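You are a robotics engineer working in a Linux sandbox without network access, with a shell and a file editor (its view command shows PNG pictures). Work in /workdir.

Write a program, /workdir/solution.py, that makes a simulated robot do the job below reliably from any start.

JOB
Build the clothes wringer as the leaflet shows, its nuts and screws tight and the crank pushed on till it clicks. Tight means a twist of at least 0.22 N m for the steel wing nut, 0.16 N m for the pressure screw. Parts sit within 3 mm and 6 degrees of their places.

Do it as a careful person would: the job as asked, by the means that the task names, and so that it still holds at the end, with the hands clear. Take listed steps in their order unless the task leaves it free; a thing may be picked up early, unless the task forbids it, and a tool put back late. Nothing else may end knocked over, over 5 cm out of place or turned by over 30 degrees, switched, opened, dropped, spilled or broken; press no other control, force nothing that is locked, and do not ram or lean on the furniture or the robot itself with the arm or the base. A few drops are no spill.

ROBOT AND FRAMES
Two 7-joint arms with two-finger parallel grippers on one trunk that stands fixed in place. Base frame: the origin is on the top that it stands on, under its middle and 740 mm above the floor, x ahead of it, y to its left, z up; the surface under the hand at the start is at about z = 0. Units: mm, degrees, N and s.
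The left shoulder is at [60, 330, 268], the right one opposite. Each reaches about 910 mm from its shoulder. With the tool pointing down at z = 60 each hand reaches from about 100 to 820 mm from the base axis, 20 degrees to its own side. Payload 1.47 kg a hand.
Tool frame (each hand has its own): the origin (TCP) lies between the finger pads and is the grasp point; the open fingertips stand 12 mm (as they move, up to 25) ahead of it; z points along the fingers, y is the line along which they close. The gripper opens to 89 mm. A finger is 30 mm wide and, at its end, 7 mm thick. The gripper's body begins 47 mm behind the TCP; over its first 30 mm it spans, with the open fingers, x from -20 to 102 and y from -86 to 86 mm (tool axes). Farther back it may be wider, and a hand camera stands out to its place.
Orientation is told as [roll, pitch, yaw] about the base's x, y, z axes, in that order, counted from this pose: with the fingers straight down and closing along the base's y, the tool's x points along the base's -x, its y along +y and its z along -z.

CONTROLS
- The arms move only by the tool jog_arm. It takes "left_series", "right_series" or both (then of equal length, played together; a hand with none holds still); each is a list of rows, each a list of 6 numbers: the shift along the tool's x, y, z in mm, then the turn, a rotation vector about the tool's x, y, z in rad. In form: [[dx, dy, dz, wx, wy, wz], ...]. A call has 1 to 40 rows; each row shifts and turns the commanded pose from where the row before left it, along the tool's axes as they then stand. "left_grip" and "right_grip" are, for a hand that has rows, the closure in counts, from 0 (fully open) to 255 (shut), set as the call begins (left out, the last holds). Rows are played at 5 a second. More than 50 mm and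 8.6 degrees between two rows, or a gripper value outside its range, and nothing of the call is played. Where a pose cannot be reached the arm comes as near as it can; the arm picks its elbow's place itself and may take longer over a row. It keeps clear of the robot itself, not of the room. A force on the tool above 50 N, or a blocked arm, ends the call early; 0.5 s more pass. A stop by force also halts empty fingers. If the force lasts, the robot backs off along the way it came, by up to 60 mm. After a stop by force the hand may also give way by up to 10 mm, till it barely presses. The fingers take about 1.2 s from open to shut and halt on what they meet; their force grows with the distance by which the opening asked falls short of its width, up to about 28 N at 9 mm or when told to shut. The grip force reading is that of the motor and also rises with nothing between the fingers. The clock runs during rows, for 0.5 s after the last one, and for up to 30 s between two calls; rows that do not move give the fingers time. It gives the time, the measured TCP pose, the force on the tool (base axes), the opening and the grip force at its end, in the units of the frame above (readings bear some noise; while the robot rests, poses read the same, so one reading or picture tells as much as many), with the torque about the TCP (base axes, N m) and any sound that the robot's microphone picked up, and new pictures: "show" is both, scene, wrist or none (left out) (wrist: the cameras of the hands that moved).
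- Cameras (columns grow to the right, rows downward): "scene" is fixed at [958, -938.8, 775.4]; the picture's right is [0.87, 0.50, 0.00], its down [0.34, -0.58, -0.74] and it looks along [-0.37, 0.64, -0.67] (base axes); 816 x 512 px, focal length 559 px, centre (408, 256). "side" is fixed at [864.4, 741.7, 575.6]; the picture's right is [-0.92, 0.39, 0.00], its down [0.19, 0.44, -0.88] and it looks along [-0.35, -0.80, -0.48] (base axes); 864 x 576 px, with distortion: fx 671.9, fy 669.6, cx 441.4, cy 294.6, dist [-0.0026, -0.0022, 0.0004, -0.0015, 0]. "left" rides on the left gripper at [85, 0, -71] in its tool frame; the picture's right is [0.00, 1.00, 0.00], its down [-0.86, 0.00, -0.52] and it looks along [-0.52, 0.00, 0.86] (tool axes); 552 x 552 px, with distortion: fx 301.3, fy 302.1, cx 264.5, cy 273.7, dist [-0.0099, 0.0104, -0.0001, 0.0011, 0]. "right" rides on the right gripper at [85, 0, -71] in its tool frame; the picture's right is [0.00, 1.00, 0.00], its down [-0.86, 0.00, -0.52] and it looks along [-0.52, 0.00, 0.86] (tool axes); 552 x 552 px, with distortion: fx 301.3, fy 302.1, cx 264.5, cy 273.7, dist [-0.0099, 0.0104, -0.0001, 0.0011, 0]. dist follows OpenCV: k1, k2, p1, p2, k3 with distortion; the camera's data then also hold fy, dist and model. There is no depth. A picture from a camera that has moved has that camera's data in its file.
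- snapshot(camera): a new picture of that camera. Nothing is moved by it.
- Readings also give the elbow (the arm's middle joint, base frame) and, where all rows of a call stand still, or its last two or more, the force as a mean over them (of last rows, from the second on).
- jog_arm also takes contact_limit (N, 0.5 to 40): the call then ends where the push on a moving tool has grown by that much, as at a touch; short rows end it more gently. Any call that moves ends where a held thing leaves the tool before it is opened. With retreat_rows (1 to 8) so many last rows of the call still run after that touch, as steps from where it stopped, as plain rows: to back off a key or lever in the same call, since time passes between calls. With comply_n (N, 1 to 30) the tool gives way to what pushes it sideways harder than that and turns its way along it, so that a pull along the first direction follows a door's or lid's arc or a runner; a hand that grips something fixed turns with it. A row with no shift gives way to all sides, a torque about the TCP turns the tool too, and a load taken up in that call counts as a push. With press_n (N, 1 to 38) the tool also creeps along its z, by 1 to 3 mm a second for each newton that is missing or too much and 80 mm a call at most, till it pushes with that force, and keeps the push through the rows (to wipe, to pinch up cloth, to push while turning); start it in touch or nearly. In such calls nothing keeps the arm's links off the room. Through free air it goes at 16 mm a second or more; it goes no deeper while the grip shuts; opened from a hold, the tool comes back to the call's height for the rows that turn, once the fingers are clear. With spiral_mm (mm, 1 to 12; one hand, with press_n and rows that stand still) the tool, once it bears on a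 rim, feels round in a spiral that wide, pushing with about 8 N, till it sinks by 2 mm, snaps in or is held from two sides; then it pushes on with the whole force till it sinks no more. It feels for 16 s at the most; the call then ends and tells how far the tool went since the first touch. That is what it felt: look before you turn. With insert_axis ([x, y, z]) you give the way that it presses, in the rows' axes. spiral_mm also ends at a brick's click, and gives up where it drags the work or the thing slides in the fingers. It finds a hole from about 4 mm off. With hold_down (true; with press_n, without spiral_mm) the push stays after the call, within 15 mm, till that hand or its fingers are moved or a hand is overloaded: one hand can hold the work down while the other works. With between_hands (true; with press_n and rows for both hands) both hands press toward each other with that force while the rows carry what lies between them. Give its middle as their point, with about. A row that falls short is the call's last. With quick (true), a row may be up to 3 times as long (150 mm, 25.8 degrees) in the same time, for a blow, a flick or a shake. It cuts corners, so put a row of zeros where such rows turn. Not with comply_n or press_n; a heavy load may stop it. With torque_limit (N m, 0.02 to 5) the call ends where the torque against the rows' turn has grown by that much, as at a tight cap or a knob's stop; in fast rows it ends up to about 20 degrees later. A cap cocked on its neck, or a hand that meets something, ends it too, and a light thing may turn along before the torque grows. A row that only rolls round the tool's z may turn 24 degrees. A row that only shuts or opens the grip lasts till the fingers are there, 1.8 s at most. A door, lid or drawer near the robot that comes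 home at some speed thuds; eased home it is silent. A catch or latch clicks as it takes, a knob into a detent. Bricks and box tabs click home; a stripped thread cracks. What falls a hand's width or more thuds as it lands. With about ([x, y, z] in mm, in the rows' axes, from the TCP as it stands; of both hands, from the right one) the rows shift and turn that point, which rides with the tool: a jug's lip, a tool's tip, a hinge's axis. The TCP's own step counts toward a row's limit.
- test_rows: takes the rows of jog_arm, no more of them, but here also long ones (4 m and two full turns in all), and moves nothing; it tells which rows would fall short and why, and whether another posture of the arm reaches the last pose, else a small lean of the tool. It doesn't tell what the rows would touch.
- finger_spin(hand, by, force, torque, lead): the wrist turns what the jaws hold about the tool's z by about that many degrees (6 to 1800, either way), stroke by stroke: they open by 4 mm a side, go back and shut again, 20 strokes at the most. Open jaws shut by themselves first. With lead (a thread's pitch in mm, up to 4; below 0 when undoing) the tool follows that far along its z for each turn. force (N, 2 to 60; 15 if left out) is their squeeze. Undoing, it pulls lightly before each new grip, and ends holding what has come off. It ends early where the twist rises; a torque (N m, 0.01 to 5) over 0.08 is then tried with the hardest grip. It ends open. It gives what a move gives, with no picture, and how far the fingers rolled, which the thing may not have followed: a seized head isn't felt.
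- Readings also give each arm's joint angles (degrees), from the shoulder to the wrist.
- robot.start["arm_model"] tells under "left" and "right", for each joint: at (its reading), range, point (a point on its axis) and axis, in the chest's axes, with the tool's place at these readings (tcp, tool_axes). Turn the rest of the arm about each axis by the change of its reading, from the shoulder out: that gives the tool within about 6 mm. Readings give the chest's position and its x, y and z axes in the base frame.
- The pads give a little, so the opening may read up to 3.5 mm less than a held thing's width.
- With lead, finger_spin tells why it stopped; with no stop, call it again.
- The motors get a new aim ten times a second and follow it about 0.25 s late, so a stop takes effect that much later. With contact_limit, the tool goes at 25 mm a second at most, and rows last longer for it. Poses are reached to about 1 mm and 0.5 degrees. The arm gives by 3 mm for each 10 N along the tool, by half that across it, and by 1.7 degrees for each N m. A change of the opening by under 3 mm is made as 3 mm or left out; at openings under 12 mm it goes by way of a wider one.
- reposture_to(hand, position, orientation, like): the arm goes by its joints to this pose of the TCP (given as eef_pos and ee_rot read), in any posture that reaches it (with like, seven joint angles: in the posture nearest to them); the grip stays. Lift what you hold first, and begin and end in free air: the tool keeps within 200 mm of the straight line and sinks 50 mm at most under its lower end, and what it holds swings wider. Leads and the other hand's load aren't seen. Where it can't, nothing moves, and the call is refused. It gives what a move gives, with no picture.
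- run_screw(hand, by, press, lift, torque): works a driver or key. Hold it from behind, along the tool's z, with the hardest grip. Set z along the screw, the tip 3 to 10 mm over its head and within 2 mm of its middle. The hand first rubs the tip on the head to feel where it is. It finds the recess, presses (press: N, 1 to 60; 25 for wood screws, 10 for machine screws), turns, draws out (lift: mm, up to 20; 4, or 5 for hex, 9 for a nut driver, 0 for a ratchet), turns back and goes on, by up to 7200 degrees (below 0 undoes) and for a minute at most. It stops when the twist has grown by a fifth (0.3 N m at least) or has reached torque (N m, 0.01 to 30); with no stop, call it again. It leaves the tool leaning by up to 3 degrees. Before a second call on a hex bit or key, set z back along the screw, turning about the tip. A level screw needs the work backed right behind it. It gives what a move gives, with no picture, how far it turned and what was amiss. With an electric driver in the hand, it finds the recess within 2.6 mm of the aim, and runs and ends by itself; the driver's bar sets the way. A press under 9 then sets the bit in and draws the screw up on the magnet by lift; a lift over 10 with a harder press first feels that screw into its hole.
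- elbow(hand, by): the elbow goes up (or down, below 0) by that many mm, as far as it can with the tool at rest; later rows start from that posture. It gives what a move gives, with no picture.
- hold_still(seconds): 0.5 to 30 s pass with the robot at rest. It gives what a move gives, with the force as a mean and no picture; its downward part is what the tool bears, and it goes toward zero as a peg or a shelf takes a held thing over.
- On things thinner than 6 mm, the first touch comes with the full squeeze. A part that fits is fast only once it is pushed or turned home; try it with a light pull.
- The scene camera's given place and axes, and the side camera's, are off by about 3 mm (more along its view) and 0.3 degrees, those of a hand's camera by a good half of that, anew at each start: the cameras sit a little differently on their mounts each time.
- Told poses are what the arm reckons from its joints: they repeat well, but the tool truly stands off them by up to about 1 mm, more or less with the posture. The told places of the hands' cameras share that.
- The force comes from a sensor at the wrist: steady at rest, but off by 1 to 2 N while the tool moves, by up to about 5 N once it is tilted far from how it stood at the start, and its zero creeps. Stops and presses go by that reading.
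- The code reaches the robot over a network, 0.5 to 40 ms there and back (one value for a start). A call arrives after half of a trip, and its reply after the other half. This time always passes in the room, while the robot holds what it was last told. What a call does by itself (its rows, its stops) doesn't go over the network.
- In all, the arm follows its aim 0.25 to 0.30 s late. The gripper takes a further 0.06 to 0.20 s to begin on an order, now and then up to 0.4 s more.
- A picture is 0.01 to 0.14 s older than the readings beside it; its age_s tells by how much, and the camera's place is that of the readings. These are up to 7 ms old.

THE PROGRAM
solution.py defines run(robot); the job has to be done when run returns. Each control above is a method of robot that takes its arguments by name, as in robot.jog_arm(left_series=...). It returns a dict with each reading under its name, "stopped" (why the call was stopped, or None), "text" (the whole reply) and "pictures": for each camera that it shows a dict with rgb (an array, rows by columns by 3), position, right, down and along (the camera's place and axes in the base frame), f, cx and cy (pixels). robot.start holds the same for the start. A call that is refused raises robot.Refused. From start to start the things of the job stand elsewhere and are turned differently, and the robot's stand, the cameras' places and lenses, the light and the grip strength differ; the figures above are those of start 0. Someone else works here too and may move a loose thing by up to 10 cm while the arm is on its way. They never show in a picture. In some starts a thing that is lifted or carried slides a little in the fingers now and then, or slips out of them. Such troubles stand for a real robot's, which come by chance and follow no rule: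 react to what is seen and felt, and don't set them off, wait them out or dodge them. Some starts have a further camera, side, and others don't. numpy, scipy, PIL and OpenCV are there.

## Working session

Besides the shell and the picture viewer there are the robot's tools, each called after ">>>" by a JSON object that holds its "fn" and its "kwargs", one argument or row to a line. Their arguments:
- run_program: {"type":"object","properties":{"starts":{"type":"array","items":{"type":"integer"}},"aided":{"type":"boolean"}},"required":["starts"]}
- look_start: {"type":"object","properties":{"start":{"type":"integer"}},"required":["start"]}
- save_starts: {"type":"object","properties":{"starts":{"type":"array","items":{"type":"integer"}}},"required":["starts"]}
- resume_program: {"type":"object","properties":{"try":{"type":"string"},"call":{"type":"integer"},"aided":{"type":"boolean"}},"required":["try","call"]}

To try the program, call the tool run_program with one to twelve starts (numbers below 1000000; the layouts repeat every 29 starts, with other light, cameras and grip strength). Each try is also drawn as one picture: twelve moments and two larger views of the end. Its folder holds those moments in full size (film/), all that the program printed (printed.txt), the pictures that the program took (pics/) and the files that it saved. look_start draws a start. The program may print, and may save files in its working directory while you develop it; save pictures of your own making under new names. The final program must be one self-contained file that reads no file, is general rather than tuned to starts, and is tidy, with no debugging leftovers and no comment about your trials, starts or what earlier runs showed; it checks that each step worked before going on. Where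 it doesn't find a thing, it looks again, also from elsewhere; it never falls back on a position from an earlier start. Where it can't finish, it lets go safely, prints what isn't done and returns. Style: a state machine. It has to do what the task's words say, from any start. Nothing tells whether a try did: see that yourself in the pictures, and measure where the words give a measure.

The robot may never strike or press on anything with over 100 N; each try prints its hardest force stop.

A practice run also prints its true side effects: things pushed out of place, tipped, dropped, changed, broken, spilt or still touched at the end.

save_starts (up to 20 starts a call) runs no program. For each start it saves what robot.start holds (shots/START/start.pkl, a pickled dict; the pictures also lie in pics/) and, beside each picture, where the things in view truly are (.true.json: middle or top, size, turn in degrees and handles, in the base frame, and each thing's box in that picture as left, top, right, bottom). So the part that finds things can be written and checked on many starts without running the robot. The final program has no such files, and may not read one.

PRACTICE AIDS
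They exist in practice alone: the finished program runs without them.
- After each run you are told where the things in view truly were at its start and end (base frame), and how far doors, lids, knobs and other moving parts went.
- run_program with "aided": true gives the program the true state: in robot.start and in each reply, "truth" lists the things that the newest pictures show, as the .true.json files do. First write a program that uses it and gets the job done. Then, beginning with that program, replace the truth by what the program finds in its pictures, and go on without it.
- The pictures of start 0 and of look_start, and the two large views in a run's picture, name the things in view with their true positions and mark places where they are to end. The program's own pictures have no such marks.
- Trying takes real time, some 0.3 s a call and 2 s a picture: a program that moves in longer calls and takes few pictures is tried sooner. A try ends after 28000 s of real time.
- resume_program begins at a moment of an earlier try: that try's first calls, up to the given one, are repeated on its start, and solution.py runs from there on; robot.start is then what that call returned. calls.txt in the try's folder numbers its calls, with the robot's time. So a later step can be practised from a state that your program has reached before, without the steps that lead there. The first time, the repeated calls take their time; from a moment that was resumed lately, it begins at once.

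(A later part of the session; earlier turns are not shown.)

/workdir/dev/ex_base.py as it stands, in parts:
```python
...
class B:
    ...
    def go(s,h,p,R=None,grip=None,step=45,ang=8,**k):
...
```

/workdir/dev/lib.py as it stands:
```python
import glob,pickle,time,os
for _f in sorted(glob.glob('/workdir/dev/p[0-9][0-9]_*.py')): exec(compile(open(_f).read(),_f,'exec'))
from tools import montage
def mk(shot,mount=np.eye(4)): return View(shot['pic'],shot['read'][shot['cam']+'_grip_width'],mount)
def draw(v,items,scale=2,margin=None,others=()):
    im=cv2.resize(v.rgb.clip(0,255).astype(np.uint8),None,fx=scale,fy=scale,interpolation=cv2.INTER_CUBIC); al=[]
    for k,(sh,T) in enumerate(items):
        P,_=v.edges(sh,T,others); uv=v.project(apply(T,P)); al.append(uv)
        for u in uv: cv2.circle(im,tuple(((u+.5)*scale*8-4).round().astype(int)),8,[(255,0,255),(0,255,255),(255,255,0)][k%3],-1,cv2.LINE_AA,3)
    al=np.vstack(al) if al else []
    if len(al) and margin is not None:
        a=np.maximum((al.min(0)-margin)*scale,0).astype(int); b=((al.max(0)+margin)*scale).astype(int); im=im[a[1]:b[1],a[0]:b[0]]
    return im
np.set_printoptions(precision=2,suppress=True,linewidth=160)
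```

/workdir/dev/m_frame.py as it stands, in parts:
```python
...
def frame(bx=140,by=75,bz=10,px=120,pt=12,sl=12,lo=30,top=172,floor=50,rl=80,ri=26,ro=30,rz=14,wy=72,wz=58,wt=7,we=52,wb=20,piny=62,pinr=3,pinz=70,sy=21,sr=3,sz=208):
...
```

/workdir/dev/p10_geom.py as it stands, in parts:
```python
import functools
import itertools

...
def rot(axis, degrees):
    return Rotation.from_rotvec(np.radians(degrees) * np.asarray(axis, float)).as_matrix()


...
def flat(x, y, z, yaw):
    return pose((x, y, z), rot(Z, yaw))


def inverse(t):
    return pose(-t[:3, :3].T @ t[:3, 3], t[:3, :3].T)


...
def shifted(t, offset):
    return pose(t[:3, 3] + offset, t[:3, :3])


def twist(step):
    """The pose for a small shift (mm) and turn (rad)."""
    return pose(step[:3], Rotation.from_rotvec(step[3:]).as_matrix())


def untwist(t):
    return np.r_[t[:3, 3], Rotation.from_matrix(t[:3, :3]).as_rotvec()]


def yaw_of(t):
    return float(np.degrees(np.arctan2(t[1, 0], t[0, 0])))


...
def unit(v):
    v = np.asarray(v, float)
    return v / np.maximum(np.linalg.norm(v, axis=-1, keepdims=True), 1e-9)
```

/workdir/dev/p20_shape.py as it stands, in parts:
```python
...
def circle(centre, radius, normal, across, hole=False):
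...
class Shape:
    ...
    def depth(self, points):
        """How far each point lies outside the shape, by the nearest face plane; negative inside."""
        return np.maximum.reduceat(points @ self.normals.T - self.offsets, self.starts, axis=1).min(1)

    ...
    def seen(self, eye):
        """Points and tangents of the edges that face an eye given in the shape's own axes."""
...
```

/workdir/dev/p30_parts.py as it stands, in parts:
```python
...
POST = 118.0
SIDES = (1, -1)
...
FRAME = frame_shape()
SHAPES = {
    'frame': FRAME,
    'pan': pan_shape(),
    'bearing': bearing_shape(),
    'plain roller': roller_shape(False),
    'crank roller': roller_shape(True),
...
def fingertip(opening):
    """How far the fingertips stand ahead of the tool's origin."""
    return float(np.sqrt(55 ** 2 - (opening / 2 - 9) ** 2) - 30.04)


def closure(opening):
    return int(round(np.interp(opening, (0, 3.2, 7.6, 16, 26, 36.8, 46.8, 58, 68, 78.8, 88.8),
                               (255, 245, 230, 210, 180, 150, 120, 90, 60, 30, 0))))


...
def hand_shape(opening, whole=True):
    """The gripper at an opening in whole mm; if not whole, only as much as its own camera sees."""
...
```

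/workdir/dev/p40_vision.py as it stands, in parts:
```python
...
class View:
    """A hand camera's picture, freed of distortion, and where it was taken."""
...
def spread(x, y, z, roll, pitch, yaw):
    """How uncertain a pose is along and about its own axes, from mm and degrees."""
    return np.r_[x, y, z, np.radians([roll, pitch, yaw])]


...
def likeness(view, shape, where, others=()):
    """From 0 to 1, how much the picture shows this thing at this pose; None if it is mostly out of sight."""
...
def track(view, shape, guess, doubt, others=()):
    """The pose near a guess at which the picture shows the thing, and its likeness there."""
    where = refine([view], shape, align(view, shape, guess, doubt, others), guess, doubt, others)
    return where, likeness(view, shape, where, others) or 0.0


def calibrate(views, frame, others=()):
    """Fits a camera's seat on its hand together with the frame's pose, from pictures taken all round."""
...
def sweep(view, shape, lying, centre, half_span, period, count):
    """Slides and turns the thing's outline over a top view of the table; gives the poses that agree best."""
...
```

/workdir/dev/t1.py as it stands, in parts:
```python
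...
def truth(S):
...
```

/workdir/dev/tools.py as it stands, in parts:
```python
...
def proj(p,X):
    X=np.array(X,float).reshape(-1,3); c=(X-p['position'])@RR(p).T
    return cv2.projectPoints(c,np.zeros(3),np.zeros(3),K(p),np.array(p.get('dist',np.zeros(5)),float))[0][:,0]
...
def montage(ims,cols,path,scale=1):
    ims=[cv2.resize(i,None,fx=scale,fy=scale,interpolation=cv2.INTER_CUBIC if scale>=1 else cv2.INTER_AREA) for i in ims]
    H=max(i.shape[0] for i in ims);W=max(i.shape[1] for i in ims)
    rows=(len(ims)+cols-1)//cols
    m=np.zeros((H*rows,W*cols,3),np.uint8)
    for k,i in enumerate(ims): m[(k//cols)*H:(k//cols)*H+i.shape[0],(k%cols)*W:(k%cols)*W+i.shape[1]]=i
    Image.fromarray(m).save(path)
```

```bash
cd /workdir/dev; cat > p50_arm.py <<'E'
# ---------------------------------------------------------------- the arms

class Setback(Exception):
    """A step did not work out as it should."""


def upright(position, yaw, pitch=0.0):
    """A tool pose with the fingers down, pitched so that the camera looks more steeply."""
    return pose(position, rot(Z, yaw) @ rot(Y, pitch) @ DOWN)


def lean_and_yaw(tool):
    """Splits a tool's orientation into its lean from straight down (rotation vector) and its yaw."""
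    axis = np.cross(-Z, tool[:3, 2])
    lean = unit(axis) * np.arctan2(np.linalg.norm(axis), -tool[2, 2])
    return lean, yaw_of(Rotation.from_rotvec(-lean).as_matrix() @ tool[:3, :3] @ DOWN)


def paced(poses, pace, turn):
    """Takes poses from a finely drawn path at most `pace` mm and `turn` degrees apart, easing in and out."""
    steps = np.array([untwist(inverse(a) @ b) for a, b in zip(poses, poses[1:])])
    effort = np.maximum(np.linalg.norm(steps[:, :3], axis=1) / pace,
                        np.degrees(np.linalg.norm(steps[:, 3:], axis=1)) / turn)
    marks = np.r_[0, np.cumsum(effort + 1e-9)]
    ramp = max(1.0, pace / 10)
    for count in itertools.count(1):
        speeds = np.minimum(1, np.minimum(np.arange(1, count + 1), np.arange(count, 0, -1)) / ramp)
        if speeds.sum() >= marks[-1] - 1e-6:
            break
    places = np.interp(np.cumsum(speeds) / speeds.sum() * marks[-1], marks, np.arange(len(marks)))
    indices = np.minimum(places.astype(int), len(steps) - 1)
    return [poses[i] @ twist(steps[i] * (place - i)) for i, place in zip(indices, places)]


class Chain:
    """An arm's joints, to tell beforehand whether and how it reaches a pose with its elbow up."""

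    def __init__(self, model, chest):
        self.at, self.limits = np.array(model['at']), np.array(model['range'])
        self.axes, self.points = unit(model['axis']) @ chest[:3, :3].T, apply(chest, model['point'])
        self.tool = chest @ pose(model['tcp'], np.array(model['tool_axes']).T)
        self.shoulder = self.points[0]

    def forward(self, angles):
        """The tool's pose, and each joint's axis and point."""
        turns = Rotation.from_rotvec(self.axes * np.radians(angles - self.at)[:, None]).as_matrix()
        moved, axes, points = np.eye(4), [], []
        for turn, axis, point in zip(turns, self.axes, self.points):
            axes.append(moved[:3, :3] @ axis)
            points.append(apply(moved, point))
            moved = moved @ pose(point - turn @ point, turn)
        return moved @ self.tool, np.array(axes), np.array(points)

    def bearing(self, tool):
        """The direction of the wrist from the shoulder."""
        wrist = apply(tool, (0, 0, -247)) - self.shoulder
        return float(np.degrees(np.arctan2(wrist[1], wrist[0])))

    def wound_yaw(self, tool):
        """The tool's yaw, counted so that going evenly between two values never crosses the wrist's stop."""
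        return self.bearing(tool) + (lean_and_yaw(tool)[1] - self.bearing(tool)) % 360

    def stretch(self, tool):
        """How much of its length the arm needs."""
        wrist = apply(tool, (0, 0, -247)) - self.shoulder
        return float(np.hypot(np.hypot(*wrist[:2]) + 76 * tool[2, 2], wrist[2]) / 649)

    def solve(self, tool):
        """The joint angles for a pose, or None if it is out of reach or near a joint's stop."""
        wound = self.wound_yaw(tool) - self.bearing(tool)
        if self.stretch(tool) > 0.965 or not 15 < wound < 345:
            return None
        angles = np.array([0.0, 15, 0, 85, 0, 70, 0])
        now, axes, _ = self.forward(angles)
        angles[0] = axes[0, 2] * (self.bearing(tool) - self.bearing(now))
        angles[6] = axes[6, 2] * (wound - self.wound_yaw(now) + self.bearing(now))
        free = [0, 1, 3, 4, 5, 6]
        for _ in range(25):
            now, axes, points = self.forward(angles)
            miss = np.r_[(tool - now)[:3, 3] / 300, Rotation.from_matrix(tool[:3, :3] @ now[:3, :3].T).as_rotvec()]
            if np.linalg.norm(miss) < 3e-3:
                within = np.all((angles > self.limits[:, 0] + 12) & (angles < self.limits[:, 1] - 12))
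                return angles if within and angles[5] > 12 and abs(angles[4]) < 100 else None
            rates = np.c_[np.cross(axes, now[:3, 3] - points) / 300, axes][free].T
            step = np.degrees(np.linalg.solve(rates.T @ rates + 1e-4 * np.eye(6), rates.T @ miss))
            angles[free] += step * min(1.0, 25 / np.abs(step).max())
        return None


class Arm:
    """One arm with its gripper and camera; `aim` is the pose that it was last told."""

    def __init__(self, robot, side, readings):
        self.robot, self.side, self.readings = robot, side, readings
        chest = pose(readings['chest position'], np.array(readings['chest axes']).T)
        self.chain = Chain(readings['arm_model'][side], chest)
        self.aim, self.mount = self.pose, np.eye(4)
        self.load, self.told_opening = None, self.opening

    def read(self, name):
        return np.array(self.readings[f'{self.side}_{name}'], float)

    @property
    def pose(self):
        return pose(self.read('eef_pos'), Rotation.from_euler('xyz', self.read('ee_rot'), degrees=True).as_matrix() @ DOWN)

    @property
    def opening(self):
        return float(self.read('grip_width'))

    @property
    def wrench(self):
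        """Force and torque on the tool, in the base's axes."""
        averaged = f'{self.side}_mean force' in self.readings
        return np.r_[self.read('mean force' if averaged else 'ft_force'), self.read('wrist_torque')]

    def call(self, control, **arguments):
        reply = getattr(self.robot, control)(**arguments)
        for key in [key for key in self.readings if key.endswith('mean force')]:
            del self.readings[key]
        self.readings.update(reply)
        return reply

    def play(self, poses, opening=None, rest=0, **options):
        """Goes through the poses and stays for `rest` rows; tells why it was stopped, if it was."""
        poses = list(poses) + [poses[-1] if len(poses) else self.aim] * rest
        if opening is not None:
            options[f'{self.side}_grip'], self.told_opening = closure(opening), opening
        for first in range(0, len(poses), 40):
            some = poses[first:first + 40]
            rows = [np.round(untwist(inverse(a) @ b), 6).tolist() for a, b in zip([self.aim] + some, some)]
            stopped = self.call('jog_arm', **{f'{self.side}_series': rows}, **options)['stopped']
            self.aim = self.pose if stopped or 'press_n' in options else some[-1]
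            if stopped:
                return stopped
        return None

    def line(self, goal, pace=30.0, turn=7.0, **options):
        way = untwist(inverse(self.aim) @ goal)
        path = [self.aim @ twist(way * share) for share in np.linspace(0, 1, 9)]
        return self.play(paced(path, pace, turn), **options)

    def shift(self, offset, **options):
        return self.line(shifted(self.aim, np.asarray(offset, float)), **options)

    def grip(self, opening):
        """Opens or shuts the fingers on the spot and waits for them."""
        self.play([], opening, rest=4 + int(abs(opening - self.opening) / 14))

    def settle(self, goal, within=0.25):
        """Brings the measured pose onto the goal in free air, against the joints' friction."""
        for _ in range(5):
            distance, angle = gap(self.pose, goal)
            if distance < within and angle < within / 2:
                return
            self.line(self.aim @ inverse(self.pose) @ goal, pace=8.0, rest=2)

    def travel(self, goal, ceiling, opening=None):
        """Goes to a pose over everything in the way; ceiling(points) is the height that the points must keep."""
        start, body = self.aim, hand_shape(int(max(self.told_opening, self.opening, opening or 0))).skin[::3]
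        if self.load:
            body = np.vstack([body, apply(self.load[1], self.load[0].skin)])
        ends = [np.r_[end[:3, 3], lean_and_yaw(end)[0], self.chain.wound_yaw(end)] for end in (start, goal)]
        ways = np.linspace(*ends, 40)
        path = [pose(way[:3], Rotation.from_rotvec(way[3:6]).as_matrix() @ rot(Z, way[6]) @ DOWN) for way in ways]
        needs = np.array([way[2] + np.max(ceiling(spots) - spots[:, 2])
                          for way, spots in zip(ways, (apply(tool, body) for tool in path))])
        stride = max(np.linalg.norm(ways[1, :2] - ways[0, :2]), 2 * abs(ways[1, 6] - ways[0, 6]), 0.5)
        apart = np.maximum(np.abs(np.arange(40)[:, None] - np.arange(40)) - 1, 0) * stride
        heights = np.maximum(ways[:, 2], np.max(needs - 1.5 * apart, 1))
        path = [start] + [shifted(tool, Z * (height - tool[2, 3])) for tool, height in zip(path, heights)] + [goal]
        stopped = self.play(paced(path, 32.0 if self.load else 45.0, 7.5), opening, rest=2)
        if not stopped and gap(self.pose, goal)[0] > 3:
            self.aim = self.pose
            stopped = self.line(goal, rest=2)
        if stopped or gap(self.pose, goal)[0] > 5 or gap(self.pose, goal)[1] > 2:
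            self.aim = self.pose
            raise Setback(f'the {self.side} arm did not arrive: {stopped or "it fell short"}')

    def unwind(self, goal):
        """Goes by its joints to a pose in free air, with the elbow up and the wrist unwound."""
        orientation = Rotation.from_matrix(goal[:3, :3] @ DOWN).as_euler('xyz', degrees=True)
        self.call('reposture_to', hand=self.side, position=goal[:3, 3].tolist(), orientation=orientation.tolist(),
                  like=self.chain.solve(goal).tolist())
        self.aim = self.pose

    def look(self):
        picture = self.robot.snapshot(camera=self.side)['pictures'][self.side]
        return View(picture, self.opening, self.mount)
E
cat > t5.py <<'E'
from lib import *
for s in (0,8,16,26):
  d=pickle.load(open(f'../shots/{s}/start.pkl','rb'))
  for h in ('left','right'):
    a=Arm(None,h,d); q=a.read('joint angles'); print(s,h,q,np.round(gap(a.chain.forward(q)[0],a.pose),1),a.pose[:3,3],round(a.chain.wound_yaw(a.pose)),a.chain.solve(a.pose))
d=pickle.load(open(f'../shots/0/start.pkl','rb'))
for h,T in (('right',upright((480,-330,330),90)),('left',upright((480,100,400),120)),('left',upright((530,-20,30),90)),('right',upright((660,0,30),180)),('right',pose((462,0,90),rot(Y,-45)@rot(Z,180)@DOWN)),('right',pose((462,0,90),rot(Y,-45)@rot(Z,0)@DOWN))):
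    a=Arm(None,h,d); t=time.time(); print(h,a.chain.solve(T),round(a.chain.stretch(T),3),round(a.chain.wound_yaw(T)-a.chain.bearing(T)),round(time.time()-t,4))
P=paced([pose(),pose((300,0,0))],32,7); print(np.diff([0]+[p[0,3] for p in P]))
P=paced([pose(),pose((3,0,0))],1,7); print(np.diff([0]+[p[0,3] for p in P]))
E
python t5.py
```

```text
0 left [  24.5    7.2   14.9   90.9   -1.8   82.2 -140.4] [0.3 0. ] [463.3  12.5 335.5] 0 [  38.17    7.02    0.     90.82    0.07   82.24 -141.74]
0 right [-67.6 -23.3  33.3 117.2  12.6  82.8 141.9] [0.6 0.1] [ 403.1 -498.2  339.5] 0 [-26.1  -18.69   0.   117.52  -0.    81.16 153.9 ]
8 left [  32.5  -10.3    6.6  118.8    1.2   71.5 -141.4] [0.6 0.1] [387.3  58.6 283.5] 0 [  39.66  -10.2     0.    118.74    0.     71.46 -140.31]
8 right [  96.7  -40.7  -55.7  111.5  -32.7   93.7 -133.6] [0.2 0.1] [ 438.5 -222.2  349.6] 360 None
16 left [  53.3   -3.5    2.3   96.8    0.1   86.7 -124.3] [0.5 0.1] [317.1 -47.6 374.3] 0 [  55.77   -3.55    0.     96.92   -0.06   86.71 -124.13]
16 right [ 110.   -41.7  -77.    89.9  -41.1   98.6 -150.2] [0.7 0.2] [ 549.6 -330.3  357.2] 0 None
26 left [  38.9    3.2    9.6  102.7   -0.5   74.2 -131.3] [0.7 0.1] [389.5 -39.4 292.3] 0 [  48.26    3.11    0.    102.67   -0.01   74.21 -131.74]
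26 right [ 104.2  -36.6  -82.6  101.7  -36.5   84.9 -152.9] [0.5 0.1] [ 549.5 -329.8  292.3] 360 None
right [  0.01 -11.47   0.   112.38  -0.    79.08  90.  ] 0.713 90 0.0011
left [ 28.7    2.02   0.    86.29   0.    91.69 -31.3 ] 0.853 149 0.0009
left [ 36.67  36.74   0.    99.63   0.01  43.64 -53.34] 0.786 127 0.001
right [28.81 56.77  0.   63.85  0.   59.37 28.81] 0.938 151 0.001
right [ 46.01  13.86   0.   132.44 -91.79  30.56 128.3 ] 0.535 125 0.0016
right [ 46.01  13.86   0.   132.44 -91.8   30.57 -51.68] 0.535 305 0.0016
[ 9.62 19.23 28.85 30.77 30.77 30.77 30.77 30.77 30.77 28.85 19.23  9.62]
[1. 1. 1.]
```

```bash
cd /workdir/dev; python - <<'E'
from tools import *
ims=[]
for s in (5,22,1):
    S=pickle.load(open(f'../runs/009_start{s}/shots.pkl','rb')); p=S[0]['pic']; im=p['rgb'].copy(); print(s,S[0]['truth0'][0]['centre'])
    for y in (300,400,500):
        for x in range(0,800,20):
            u=proj(p,[x,y,0])[0]; cv2.circle(im,(int(u[0]),int(u[1])),2,(255,0,255),-1)
    ims.append(im)
for s in range(29):
    t=json.load(open(f'../shots/{s}/pics/000_scene.true.json')); t=t if isinstance(t,list) else t.get('things',t)
    print(s,[x['centre'][:2] for x in t if x['name']=='wringer frame'],end='; ')
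montage(ims,3,'../pics/m.png',.9)
E
```

```text
5 [450.0, -200.0, 104.0]
22 [454.0, -201.0, 104.0]
1 [446.0, -176.0, 104.0]
0 [[462.0, -173.0]]; 1 [[446.0, -176.0]]; 2 [[447.0, -210.0]]; 3 [[453.0, -207.0]]; 4 [[466.0, -228.0]]; 5 [[450.0, -200.0]]; 6 [[450.0, -214.0]]; 7 [[455.0, -113.0]]; 8 [[441.0, -11.0]]; 9 [[444.0, -219.0]]; 10 [[444.0, -209.0]]; 11 [[452.0, -205.0]]; 12 [[442.0, -217.0]]; 13 [[452.0, -219.0]]; 14 [[467.0, -199.0]]; 15 [[458.0, -202.0]]; 16 [[467.0, -212.0]]; 17 [[445.0, -213.0]]; 18 [[462.0, -197.0]]; 19 [[451.0, -224.0]]; 20 [[441.0, -224.0]]; 21 [[446.0, -211.0]]; 22 [[454.0, -201.0]]; 23 [[441.0, -157.0]]; 24 [[442.0, -161.0]]; 25 [[456.0, -201.0]]; 26 [[472.0, -199.0]]; 27 [[462.0, -220.0]]; 28 [[448.0, -216.0]]; 
```

View /workdir/pics/m.png

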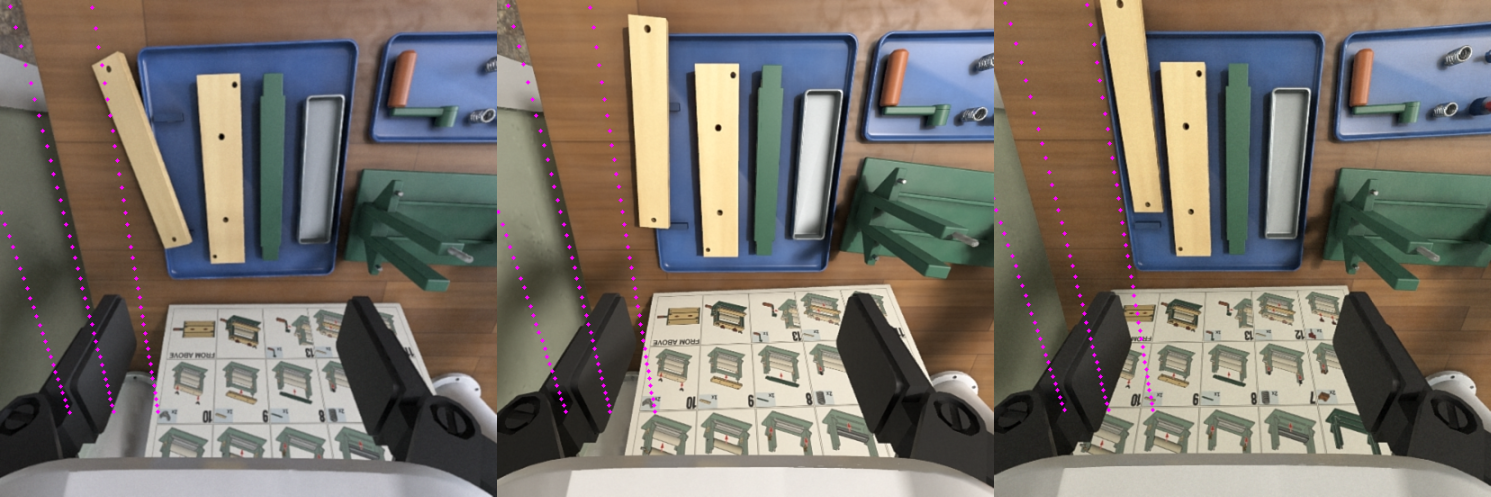

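```bash
cd /workdir/dev; cat > p60_plan.py <<'E'
# ---------------------------------------------------------------- how parts are taken and where they go

@dataclass
class Grip:
    """The tool's pose in a part's axes, the part's width there, and how reluctantly the grip is chosen."""
    pose: np.ndarray
    width: float
    cost: float


def grips(closing, width, places, pitches=(0,), cost=0.0):
    """Grips closing along the part's x or y, for each (offset, fingertip height, cost) and each pitch."""
    aside, found = np.cross(Z, closing), []
    for (offset, height, extra), pitch, sign in itertools.product(places, pitches, SIDES):
        for side, way in itertools.product(SIDES if offset else (1,), SIDES if pitch else (1,)):
            fingers = rot(closing, way * pitch) @ -Z
            axes = np.array([np.cross(sign * closing, fingers), sign * closing, fingers]).T
            tip = aside * side * offset + Z * (height + 15.5 * np.sin(np.radians(pitch)))
            found.append(Grip(pose(tip - fingers * fingertip(width), axes), width, cost + extra + pitch / 12))
    return found


@dataclass
class Kind:
    """A sort of part: how many there are, how it lies and looks, and how it can be held."""
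    count: int
    rest: float
    period: float
    usual: float
    doubt: np.ndarray
    grips: list


ROLLER_GRIPS = grips(Y, 40, [(22, -9, 0), (30, -9, 0.5), (0, -9, 0)], (0, 14))
KINDS = {
    'frame': Kind(1, 0, 180, 0.46, spread(12, 5, 0.7, 0.2, 0.2, 1.5), []),
    'beam': Kind(1, 22, 180, 1.0, spread(5, 3, 2, 2, 0.7, 1), grips(Y, 54, [(0, -5, 0), (20, -5, 1)], (0, 10))),
    'board': Kind(2, 20, 180, 0.88, spread(6, 4, 3, 7, 2, 1.5), grips(Y, 44, [(0, -5, 0), (20, -5, 1)], (0, 10))),
    'bar': Kind(1, 20, 180, 0.77, spread(5, 3, 2, 2, 0.7, 1), grips(Y, 32, [(0, -6, 0), (20, -6, 1)], (0, 10))),
    'pan': Kind(1, 14, 180, 0.55, spread(6, 3, 1.5, 1, 0.7, 1), grips(Y, 50, [(22, -1, 0), (32, -1, 0.5)], (0, 10))),
    'plain roller': Kind(1, 24, 180, 0.78, spread(6, 3, 1.5, 0.01, 0.7, 1), ROLLER_GRIPS),
    'crank roller': Kind(1, 24, 360, 0.63, spread(6, 3, 1.5, 0.01, 0.7, 1), ROLLER_GRIPS),
    'crank': Kind(1, 14.7, 360, 0.6, spread(3, 3, 1, 1, 1, 2), []),
    'bearing': Kind(2, 14, 180, 0.42, spread(2.5, 2.5, 1, 1.5, 1.5, 5), grips(X, 33, [(15, 1, 0), (0, 1, 1)], (0, 12))),
    'saddle': Kind(2, 18, 180, 0.41, spread(2.5, 2.5, 1, 1.5, 1.5, 5), grips(X, 33, [(15, -8, 0), (0, -8, 0.5)], (0, 12))),
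    'screw': Kind(2, 4, 180, 0.42, spread(3, 3, 1, 1, 1, 6), grips(Y, 7.4, [(0, 35, 0)])),
    'nut': Kind(2, 4, 180, 0.43, spread(2, 2, 1, 1, 1, 7), grips(Y, 3.5, [(0, 12.5, 0)])),
    'spring': Kind(2, 4, 1, 0.63, spread(2, 2, 1, 1, 1, 0.01), grips(X, 17.5, [(0, 17.5, 0)]) + grips(Y, 17.5, [(0, 17.5, 0)])),
}


@dataclass
class Step:
    """A leaflet step for one part. Its place is in the frame's axes; heights are counted from that place."""
    name: str
    kind: str
    place: tuple
    yaws: tuple
    entry: float
    fall: float = 0.0

    @property
    def goals(self):
        return [flat(*self.place, yaw) for yaw in self.yaws]


EITHER_WAY, ANY_WAY = (0, 180), tuple(range(0, 360, 30))
ENDS = (('right', -1), ('left', 1))
STEPS = [
    Step('drip pan', 'pan', (0, 0, 17.7), EITHER_WAY, 172),
    *[Step(f'{name} bearing', 'bearing', (end * POST, 0, 62), EITHER_WAY, 128, 80) for name, end in ENDS],
    Step('plain roller', 'plain roller', (0, 0, 66.3), EITHER_WAY, 25),
    Step('crank roller', 'crank roller', (0, 0, 106.3), (0,), 79),
    *[Step(f'{name} saddle', 'saddle', (end * POST, 0, 132.5), EITHER_WAY, 61.5, 25) for name, end in ENDS],
    *[Step(f'{name} spring', 'spring', (end * POST, 0, 132.8), ANY_WAY, 47, 36) for name, end in ENDS],
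    Step('pressure bar', 'bar', (0, 0, 162.3), EITHER_WAY, 23.7),
    Step('top beam', 'beam', (0, 0, 188), EITHER_WAY, 28),
]


@dataclass(eq=False)
class Thing:
    """A part that has been seen. Once it is built in, `seat` is its pose in the frame's axes."""
    kind: str
    pose: np.ndarray
    seat: np.ndarray = None

    @property
    def shape(self):
        return SHAPES[self.kind]


@dataclass
class Plan:
    """Which arm takes a part by which grip to which pose in the frame, and how far above it lets go."""
    arm: object
    grip: Grip
    goal: np.ndarray
    release: float


def clearance(shape, where, others):
    """The least gap between a shape and the others, negative where they overlap; at most 20 mm."""
    least = 20.0
    for other, there in others:
        for a, b, into in ((shape, other, inverse(there) @ where), (other, shape, inverse(where) @ there)):
            points = apply(into, a.skin)
            points = points[np.all((points > b.low - least) & (points < b.high + least), 1)]
            if len(points):
                least = min(least, float(b.depth(points).min()))
    return least


class Bench:
    """What is known of the table: the frame, the parts and the room around them."""

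    def __init__(self, frame):
        self.frame, self.things = frame, []

    def set_frame(self, frame):
        self.frame = frame
        for thing in self.things:
            if thing.seat is not None:
                thing.pose = frame @ thing.seat

    def built(self, but=None):
        return [(thing.shape, thing.pose) for thing in self.things if thing.seat is not None and thing is not but]

    def solids(self, but=None):
        return [(FRAME, self.frame)] + [(thing.shape, thing.pose) for thing in self.things if thing is not but]

    def leaflet(self, points):
        """The height of the room that is left to the leaflet on its stand, beside and behind the frame."""
        beside = points[:, 1] > self.frame[1, 3] + 100
        return np.where(beside & (points[:, 0] > 100), np.clip((350 - points[:, 0]) * 1.75, 0, 285), 0)

    def ceiling(self, points):
        """The height above which points can be moved about freely."""
        x, y, _ = np.abs(apply(inverse(self.frame), points)).T
        top = np.where((x < 155) & (y < 50), 262, np.where((x < 250) & (y < 100), 135, 75))
        return np.maximum(top, self.leaflet(points + (-20, 20, 0)) + 15)

    def room_for(self, tool, opening, but, margin):
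        """Whether the hand at this pose keeps clear of the table, the room and all parts but one."""
        hand = hand_shape(int(round(opening)))
        skin = apply(tool, hand.skin)
        if np.any(skin[:, 2] < self.leaflet(skin) + 1.5) or skin[:, 1].max() > self.frame[1, 3] + 620:
            return False
        return clearance(hand, tool, self.solids(but)) > margin

    def sightings(self, view, kind, centre, half_span, count=6):
        """The likeliest poses of a kind of part in a picture, each with its likeness as a share of the usual."""
        sort, shape, found = KINDS[kind], SHAPES[kind], []
        hiding = [(FRAME, self.frame)] + self.built()
        guesses = sweep(view, shape, pose((0, 0, sort.rest)), centre, half_span, sort.period, count)
        for score, guess in guesses:
            if score > 0.1:
                where, likely = track(view, shape, guess, sort.doubt, hiding)
                found.append((likely / sort.usual, Thing(kind, where)))
        return found

    def take_in(self, sightings, least):
        """Adds the best sightings, large parts first, that are still missing and overlap nothing known."""
        for likely, thing in sorted(sightings, key=lambda item: (np.ptp(item[1].shape.corners) < 70, -item[0])):
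            missing = sum(known.kind == thing.kind for known in self.things) < KINDS[thing.kind].count
            if missing and likely > least and not self.occupied(thing):
                self.things.append(thing)

    def occupied(self, thing):
        def within(a, here, b, there):
            points = apply(inverse(there) @ here, a.skin)
            inside = np.all((points[:, :2] > b.low[:2]) & (points[:, :2] < b.high[:2]), 1)
            return np.mean(inside & (b.depth(points) < 5))
        return any(max(within(thing.shape, thing.pose, *other), within(*other, thing.shape, thing.pose)) > 0.15
                   for other in self.solids(thing))


def strain(arm, tool):
    """How awkward a pose is for an arm: far out, across the table, or with the wrist near its stop."""
    wound = arm.chain.wound_yaw(tool) - arm.chain.bearing(tool)
    across = max(0.0, -np.sign(arm.chain.shoulder[1]) * tool[1, 3])
    return (max(0.0, arm.chain.stretch(tool) - 0.8) * 12) ** 2 + across / 200 + (abs(wound - 180) / 160) ** 4


def approach_opening(grip):
    return min(88.0, grip.width + 14)


def parting_opening(grip):
    return max(grip.width + 6, 13.0)


def can_pick(bench, arm, thing, grip):
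    tool = thing.pose @ grip.pose
    way = [tool] + [shifted(tool @ pose((0, 0, -30)), Z * lift) for lift in (0, 40, 80)]
    return (tool[2, 2] < -0.55 and all(arm.chain.solve(at) is not None for at in (way[0], way[-1]))
            and all(bench.room_for(at, approach_opening(grip), thing, 1.5) for at in way))


def release_height(bench, arm, thing, tool, opening, step):
    """The least height above a part's place at which the hand can let go of it, or None."""
    top = shifted(tool, Z * (step.entry + 25))
    if tool[2, 2] > -0.55 or arm.chain.solve(top) is None or arm.chain.solve(tool) is None:
        return None
    for lift in np.arange(0, step.fall + 1, 1.0 if step.fall < 40 else 3.0):
        if bench.room_for(shifted(tool, Z * lift), opening, thing, 1.2):
            higher = np.arange(lift + 15, step.entry + 40, 15)
            return float(lift) if all(bench.room_for(shifted(tool, Z * h), opening, thing, 2) for h in higher) else None
    return None


def make_plan(bench, arms, thing, step):
    """The easiest way to take a part straight to its place, or None."""
    options = [(grip.cost + strain(arm, thing.pose @ grip.pose) + strain(arm, bench.frame @ goal @ grip.pose),
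                arm, grip, goal) for arm in arms for grip in KINDS[thing.kind].grips for goal in step.goals]
    best, lowest, pickable = None, np.inf, {}
    for cost, arm, grip, goal in sorted(options, key=lambda option: option[0]):
        if cost >= lowest:
            break
        if (arm.side, id(grip)) not in pickable:
            pickable[arm.side, id(grip)] = can_pick(bench, arm, thing, grip)
        if pickable[arm.side, id(grip)]:
            release = release_height(bench, arm, thing, bench.frame @ goal @ grip.pose, parting_opening(grip), step)
            if release is not None and cost + release / 25 < lowest:
                best, lowest = Plan(arm, grip, goal, release), cost + release / 25
    return best
E
sed -i 's/^import itertools$/import itertools\nfrom dataclasses import dataclass/' p10_geom.py; sed -i '/^HALF_TURN/d' p30_parts.py
cat > t6.py <<'E'
from t1 import *
import sys
for s in map(int,sys.argv[1].split(',')):
    S=pickle.load(open(f'../runs/009_start{s}/shots.pkl','rb')); tr=truth(S); F=[T for k,T,_ in tr if k=='frame'][0]
    if F[1,0]<0: F=F@flat(0,0,0,180)
    vs=[mk(x) for x in S]; b=Bench(F); t0=time.time(); sg=[]
    for i,c in ((2,(520,F[1,3]+330)),(3,(520,F[1,3]-330)),(4,(630,F[1,3]))):
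        for k in list(KINDS)[1:]: sg+=b.sightings(vs[i],k,c,200)
    b.take_in(sg,.55); sc={id(t):q for q,t in sg}
    print(s,round(time.time()-t0),'s',len(b.things),[(t.kind,round(sc[id(t)],2),round(min([np.linalg.norm((T-t.pose)[:2,3]) for k,T,_ in tr if k==t.kind],default=-1))) for t in b.things if sc[id(t)]<.85 or min([np.linalg.norm((T-t.pose)[:2,3]) for k,T,_ in tr if k==t.kind and k not in('nut','screw')],default=0)>5])
    d=pickle.load(open(f'../shots/{s}/start.pkl','rb')); arms=[Arm(None,h,d) for h in ('left','right')]
    if len(sys.argv)>2:
      for st in STEPS:
        t0=time.time()
        for th in [t for t in b.things if t.kind==st.kind and t.seat is None]:
            p=make_plan(b,arms,th,st)
            if p: break
        if not p: print(' ',st.name,'NONE',round(time.time()-t0,1)); p=Plan(arms[0],KINDS[st.kind].grips[0],st.goals[0],0)
        else: print(' ',st.name,p.arm.side,p.grip.pose[:3,3],round(p.grip.cost,1),'yaw',round(p.arm.chain.wound_yaw(th.pose@p.grip.pose)),round(p.arm.chain.wound_yaw(F@p.goal@p.grip.pose)),'rel',p.release,round(time.time()-t0,1))
        th.seat=p.goal; b.set_frame(F)
E
python t6.py 1,5 p; python t6.py 6,7,10,14,15,22,23
```

```text
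1 8 s 17 [('pan', 1.14, 423)]
  drip pan right [22.   -0.   21.58] 0.0 yaw 179 267 rel 0.0 0.1
  right bearing right [  0.   -15.    25.45] 0.0 yaw 180 177 rel 51.0 0.9
  left bearing right [ 0.   15.   25.45] 0.0 yaw 179 177 rel 51.0 1.5
  plain roller right [ 0.   15.   25.45] 0.0 yaw 177 177 rel 51.0 0.0
  crank roller right [22.   -0.   14.85] 0.0 yaw 180 267 rel 0.0 0.0
  right saddle right [ -0.   -15.    16.45] 0.0 yaw 98 177 rel 3.0 0.1
  left saddle right [ 0.   15.   16.45] 0.0 yaw 175 177 rel 3.0 0.1
  right spring right [ 0.    0.   42.46] 0.0 yaw 180 177 rel 31.0 2.4
  left spring right [ 0.    0.   42.46] 0.0 yaw 180 177 rel 31.0 2.4
  pressure bar right [-0.    0.   18.51] 0.0 yaw 180 267 rel 0.0 0.0
  top beam left [-3.81  0.   19.29] 0.8 yaw 180 87 rel 0.0 0.0
5 8 s 18 []
  drip pan right [-22.     0.    21.58] 0.0 yaw 183 268 rel 0.0 0.1
  right bearing right [  0.   -15.    25.45] 0.0 yaw 190 178 rel 51.0 1.1
  left bearing right [ 0.   15.   25.45] 0.0 yaw 177 178 rel 51.0 1.1
  plain roller right [22.   -0.   14.85] 0.0 yaw 176 268 rel 0.0 0.1
  crank roller right [22.   -0.   14.85] 0.0 yaw 176 268 rel 0.0 0.0
  right saddle right [ -0.   -15.    16.45] 0.0 yaw 249 178 rel 3.0 0.1
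  left saddle right [ 0.   15.   16.45] 0.0 yaw 177 178 rel 3.0 0.1
  right spring right [ 0.    0.   42.46] 0.0 yaw 180 178 rel 31.0 2.6
  left spring right [ 0.    0.   42.46] 0.0 yaw 180 178 rel 31.0 2.6
  pressure bar right [-0.    0.   18.51] 0.0 yaw 182 268 rel 0.0 0.0
  top beam right [-0.    0.   16.93] 0.0 yaw 182 268 rel 0.0 0.0
6 8 s 18 [('pan', 0.85, 2)]
7 8 s 18 []
10 8 s 18 [('screw', 0.82, 1), ('nut', 0.81, 1)]
14 9 s 18 []
15 9 s 17 [('board', 0.78, 2)]
22 8 s 18 [('nut', 0.82, 3), ('screw', 0.78, 4)]
23 9 s 18 [('bar', 0.8, 1), ('spring', 0.99, 293), ('screw', 0.82, 1), ('nut', 0.79, 2)]
```

```bash
cd /workdir/dev; cat > p70_job.py <<'E'
# ---------------------------------------------------------------- the job

class Job:
    """The state machine. Each state is a method that returns the next state."""

    def __init__(self, robot):
        self.robot, readings = robot, dict(robot.start)
        self.left, self.right = self.arms = [Arm(robot, side, readings) for side in ('left', 'right')]
        self.bench, self.todo = None, list(STEPS)
        self.thing = self.plan = None

    @property
    def step(self):
        return self.todo[0]

    @property
    def arm(self):
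        return self.plan.arm

    def run(self):
        state = self.wake
        while state:
            state = state()

    # ---- getting about

    def home(self, arm):
        return upright((330, 280, 400), 180) if arm is self.left else upright((400, -600, 380), 150)

    def go(self, arm, goal, opening=None):
        """Takes a hand to a pose, with the other arm out of its way."""
        other = self.right if arm is self.left else self.left
        if gap(other.pose, self.home(other))[0] > 20:
            other.travel(self.home(other), self.bench.ceiling)
        arm.travel(goal, self.bench.ceiling, opening)

    # ---- looking round

    def wake(self):
        for arm in (self.right, self.left):
            arm.shift(Z * (390 - arm.aim[2, 3]), pace=45)
        self.left.unwind(self.home(self.left))
        self.right.unwind(upright((480, -150, 350), 180, 6))
        return self.find_frame

    def find_frame(self):
        view, sort = self.right.look(), KINDS['frame']
        guesses = sweep(view, FRAME, np.eye(4), (470, view.pose[1, 3]), 230, sort.period, 4)
        where, likely = max((track(view, FRAME, guess, sort.doubt) for _, guess in guesses), key=lambda found: found[1])
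        self.bench = Bench(where if where[1, 0] > 0 else where @ flat(0, 0, 0, 180))
        return self.survey

    def survey(self):
        x, y, _ = self.bench.frame[:3, 3]
        sightings = []
        for arm, side, spots in ((self.left, 1, [(520, 330)]), (self.right, -1, [(620, 0), (520, -330)])):
            views = []
            for yaw in (180 + side * 90, 180, 180 - side * 150):
                self.go(arm, upright((x, y + side * 85, 295), yaw, 10))
                views.append(arm.look())
            arm.mount, frame = calibrate(views, self.bench.frame)
            self.bench.set_frame(frame)
            for far, aside in spots:
                self.go(arm, upright((far - 15, y + aside, 260), 180, 14))
                view = arm.look()
                for kind in list(KINDS)[1:]:
                    sightings += self.bench.sightings(view, kind, (far, y + aside), 220)
        self.bench.take_in(sightings, 0.55)
        return self.choose

    # ---- taking a part

    def choose(self):
        if not self.todo:
            return None
        loose = [thing for thing in self.bench.things if thing.kind == self.step.kind and thing.seat is None]
        for self.thing in loose:
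            self.plan = make_plan(self.bench, self.arms, self.thing, self.step)
            if self.plan:
                return self.pick
        raise Setback('no plan')

    def pick(self):
        arm, thing, grip = self.arm, self.thing, self.plan.grip
        doubt = KINDS[thing.kind].doubt
        self.go(arm, shifted(thing.pose @ grip.pose @ pose((0, 0, -30)), Z * 70), approach_opening(grip))
        views = [arm.look()]
        guess = thing.pose
        thing.pose, likely = track(views[0], thing.shape, guess, doubt, self.bench.solids(thing))
        arm.line(thing.pose @ grip.pose @ pose((0, 0, -28)), rest=2)
        views.append(arm.look())
        thing.pose = refine(views, thing.shape, thing.pose, guess, doubt, self.bench.solids(thing))
        tool = thing.pose @ grip.pose
        arm.line(tool @ pose((0, 0, -16)), pace=10)
        if arm.line(tool, pace=3, rest=2, contact_limit=6):
            raise Setback('touched')
        arm.settle(tool, 0.5)
        arm.grip(0)
        print('  width', arm.opening, 'force', arm.wrench)
        arm.load = (thing.shape, inverse(grip.pose))
        arm.line(arm.aim @ pose((0, 0, -30)), pace=8)
        return self.carry

    # ---- putting it in

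    def aim_for(self, lift):
        return shifted(self.bench.frame @ self.plan.goal @ inverse(self.arm.load[1]), Z * lift)

    def compare(self):
        """Measures the held part and the frame in one picture."""
        arm, (shape, held) = self.arm, self.arm.load
        view, bench = arm.look(), self.bench
        doubt = spread(1.2, 1.2, 0.8, 1.0, 1.0, 0.5)
        if 'roller' in self.thing.kind:
            doubt[3] = 1e-4
        where, likely = track(view, shape, view.tool @ held, doubt, [(FRAME, bench.frame)] + bench.built())
        arm.load = (shape, inverse(view.tool) @ where)
        frame = refine([view], FRAME, bench.frame, bench.frame, spread(1, 1, 0.4, 0.1, 0.1, 0.2), [(shape, where)] + bench.built())
        bench.set_frame(frame)

    def carry(self):
        arm, step = self.arm, self.step
        self.go(arm, self.aim_for(max(step.entry, 125 if 'roller' in step.kind else 0) + 30))
        self.compare()
        arm.line(self.aim_for(step.entry + 6), pace=15, rest=2)
        self.compare()
        return self.insert

    def insert(self):
        arm, step = self.arm, self.step
        arm.line(self.aim_for(step.entry + 3), pace=5, rest=2)
        arm.settle(self.aim_for(step.entry + 3))
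        arm.play([], rest=2)
        free = arm.wrench
        for lift in (step.entry, step.entry - 2, step.entry - 4):
            if lift < self.plan.release:
                break
            arm.shift(Z * (self.aim_for(lift)[2, 3] - arm.aim[2, 3]), pace=1.5, rest=3)
            print('  lift', lift, 'felt', arm.wrench - free, 'off', (arm.pose - self.aim_for(lift))[:3, 3])
            if (arm.wrench - free)[2] > 3:
                raise Setback('blocked')
        low = self.plan.release - (0 if self.plan.release else 3)
        stopped = arm.shift(Z * (self.aim_for(low + 8)[2, 3] - arm.aim[2, 3]), pace=4, contact_limit=6) if step.entry > low + 12 else None
        stopped = stopped or arm.shift(Z * (self.aim_for(low)[2, 3] - arm.aim[2, 3]), pace=1, contact_limit=4)
        arm.play([], rest=3)
        print('  end', stopped, 'felt', arm.wrench - free, 'off', (arm.pose - self.aim_for(0))[:3, 3])
        arm.grip(parting_opening(self.plan.grip))
        arm.load = None
        arm.shift(Z * (self.aim_for2 - arm.aim[2, 3]) if False else Z * 40, pace=10, rest=2)
        return self.check

    def check(self):
        arm, bench, thing = self.arm, self.bench, self.thing
        view = arm.look()
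        doubt = spread(1.5, 1.5, 3, 0.01 if 'roller' in thing.kind else 2, 2, 0.01 if thing.kind == 'spring' else 1)
        where, likely = track(view, thing.shape, bench.frame @ self.plan.goal, doubt, [(FRAME, bench.frame)] + bench.built())
        thing.seat = inverse(bench.frame) @ where
        print('  seat', thing.seat[:3, 3], gap(thing.seat, self.plan.goal), likely)
        thing.seat = self.plan.goal
        bench.set_frame(bench.frame)
        self.todo.pop(0)
        return self.choose


def run(robot):
    Job(robot).run()
E
cat > tail.py <<'E'


# ======== dev hooks
import pickle, os, glob, time, traceback
np.set_printoptions(precision=2, suppress=True, linewidth=170)
DEV = dict(calls=0, shots=[], n=0, last=None)
exec(open('/workdir/dev/devcfg.py').read()) if False else None
class _Robot:
    def __init__(s, r): s._r = r; s.start = r.start; s.Refused = r.Refused
    def __getattr__(s, k):
        f = getattr(s._r, k)
        def g(**a):
            DEV['calls'] += 1
            rep = f(**a)
            if k != 'snapshot':
                extra = [l for l in rep['text'].split('\n') if not l.startswith(('t:', 'left_', 'right_', 'chest', 'left joints', 'right joints')) and l.strip()]
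                if extra or rep['stopped']: print('   #%d' % DEV['calls'], k, rep['stopped'], [e[:200] for e in extra if rep['stopped'] is None or rep['stopped'] not in e])
                DEV['t'] = rep['t']
            return rep
        return g
_look = Arm.look
def _lk(s):
    pic = s.robot.snapshot(camera=s.side)['pictures'][s.side]
    v = View(pic, s.opening, s.mount); v.no = DEV['calls']; v.side = s.side
    pickle.dump(dict(pic=pic, opening=s.opening, mount=s.mount, side=s.side, state=DEV.get('state')), open('v%04d.pkl' % v.no, 'wb'))
    return v
Arm.look = _lk
def _name(shape): return next((k for k, v in SHAPES.items() if v is shape), '?')
_refine = refine
def refine(views, shape, where, prior, doubt, others=(), **k):
    out = _refine(views, shape, where, prior, doubt, others, **k)
    if not DEV.get('quiet'):
        v = views[-1]
        DEV.setdefault('fits', []).append(dict(no=v.no, kind=_name(shape), where=out, prior=prior, doubt=doubt, others=[(_name(a), b) for a, b in others], state=DEV.get('state')))
        print('    fit v%d %s d' % (v.no, _name(shape)), untwist(inverse(prior) @ out) * [1, 1, 1, 57.3, 57.3, 57.3], 'like %.2f' % (likeness(v, shape, out, others) or -1))
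    return out
def _quiet(f):
    def g(*a, **k):
        q = DEV.get('quiet'); DEV['quiet'] = True
        try: return f(*a, **k)
        finally: DEV['quiet'] = q
    return g
Bench.sightings = _quiet(Bench.sightings)
def _dump(job):
    def enc(v):
        if isinstance(v, Plan): return ('plan', v.arm.side, {k: x for k, x in vars(v).items() if k != 'arm'})
        return v
    d = dict(job={k: enc(v) for k, v in vars(job).items() if k not in ('robot', 'arms', 'left', 'right', 'todo')}, todo=[s.name for s in job.todo],
             arms={a.side: dict(aim=a.aim, mount=a.mount, load=a.load and (_name(a.load[0]), a.load[1]), told_opening=a.told_opening) for a in job.arms},
             readings={k: v for k, v in job.left.readings.items() if k not in ('pictures', 'truth')}, calls=DEV['calls'])
    return d
class _U(pickle.Unpickler):
    def find_class(s, m, n): return globals()[n] if n in ('Bench', 'Thing', 'Grip', 'Plan', 'Step') else super().find_class(m, n)
def _plain(o):
    if type(o).__name__ in ('Bench', 'Thing', 'Grip'):
        if id(o) not in _plain.m: _plain.m[id(o)] = {'__cls': type(o).__name__}; _plain.m[id(o)].update({k: _plain(v) for k, v in vars(o).items()})
        return _plain.m[id(o)]
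    if isinstance(o, dict): return {k: _plain(v) for k, v in o.items()}
    if isinstance(o, (list, tuple)): return type(o)(_plain(v) for v in o)
    return o
def _unplain(o):
    if isinstance(o, dict) and '__cls' in o:
        if id(o) not in _unplain.m:
            x = object.__new__(globals()[o['__cls']]); _unplain.m[id(o)] = x
            vars(x).update({k: _unplain(v) for k, v in o.items() if k != '__cls'})
        return _unplain.m[id(o)]
    if isinstance(o, dict): return {k: _unplain(v) for k, v in o.items()}
    if isinstance(o, (list, tuple)): return type(o)(_unplain(v) for v in o)
    return o
def _wrap(name):
    f = getattr(Job, name)
    def g(s):
        DEV['state'] = (name, s.todo[0].name if s.todo else None)
        _plain.m = {}
        pickle.dump(dict(_plain(_dump(s)), state=name), open('s%04d.pkl' % DEV['calls'], 'wb'))
        pickle.dump(DEV.get('fits', []), open('fits.pkl', 'wb'))
        print('[%d t=%.0f r=%.0f] %s: %s' % (DEV['calls'], DEV.get('t', 0), time.time() - DEV['t0'], name, DEV['state'][1]),
              (s.plan.arm.side, s.plan.grip.pose[:3, 3], round(s.plan.grip.cost, 1), s.plan.release) if name == 'pick' else '')
        if STOP and (name, DEV['state'][1]) == STOP: return None
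        return f(s)
    g.__name__ = name
    setattr(Job, name, g)
for _n in STATES: _wrap(_n) if hasattr(Job, _n) else None
def run(robot):
    DEV['t0'] = time.time()
    r = _Robot(robot); first = None
    if RESUME:
        _unplain.m = {}; raw = pickle.load(open(RESUME, 'rb')); d = _unplain(raw)
        r.start = {**d['readings'], **robot.start}; DEV['calls'] = d['calls']
    job = Job(r)
    if RESUME:
        for k, v in d['job'].items():
            if isinstance(v, tuple) and v and isinstance(v[0], str) and v[0] == 'plan':
                v = Plan(arm=getattr(job, v[1]), **v[2])
            setattr(job, k, v)
        last = [i for i, s in enumerate(STEPS) if d['todo'] and s.name == d['todo'][0]]
        job.todo = STEPS[last[0]:] if last else STEPS[SKIP:]
        for a in job.arms:
            vars(a).update(d['arms'][a.side]); a.load = a.load and (SHAPES[a.load[0]], a.load[1])
        Job.wake = lambda s: getattr(s, FIRST or d['state'])
    try:
        EXTRA(job) if 'EXTRA' in globals() else job.run()
    except Exception:
        traceback.print_exc(file=__import__('sys').stdout)
    pickle.dump(DEV.get('fits', []), open('fits.pkl', 'wb'))
    print('END calls', DEV['calls'], 't', DEV.get('t'), 'real', round(time.time() - DEV['t0']))
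E
sed -i '/devcfg/d' tail.py
cat > build.py <<'E'
import sys,glob,argparse
a=argparse.ArgumentParser(); a.add_argument('--resume'); a.add_argument('--stop'); a.add_argument('--first'); a.add_argument('--extra'); a.add_argument('--skip',type=int,default=0); a.add_argument('--final',action='store_true'); a=a.parse_args()
src='\n\n'.join(open(f).read().strip('\n')+'\n' for f in sorted(glob.glob('/workdir/dev/p[0-9][0-9]_*.py')))
if not a.final:
    res=None
    if a.resume: r,c=a.resume.split(':'); res=f'/workdir/runs/{r}/s{int(c):04d}.pkl'; open(res)
    src+=f"\nRESUME={res!r}; STOP={tuple(a.stop.split(':')) if a.stop else None!r}; FIRST={a.first!r}; SKIP={a.skip}\n"
    src+="STATES='wake find_frame survey choose search pick relocate carry insert fasten mount_crank push_crank check mend finish give_up inspect put_down tidy'.split()\n"
    src+=open('/workdir/dev/tail.py').read()
    if a.extra: src+='\n'+open('/workdir/dev/'+a.extra).read()
compile(src,'solution.py','exec'); open('/workdir/solution.py','w').write(src); print(len(src.split('\n')),'lines')
E
python build.py
```

```text
1295 lines
```

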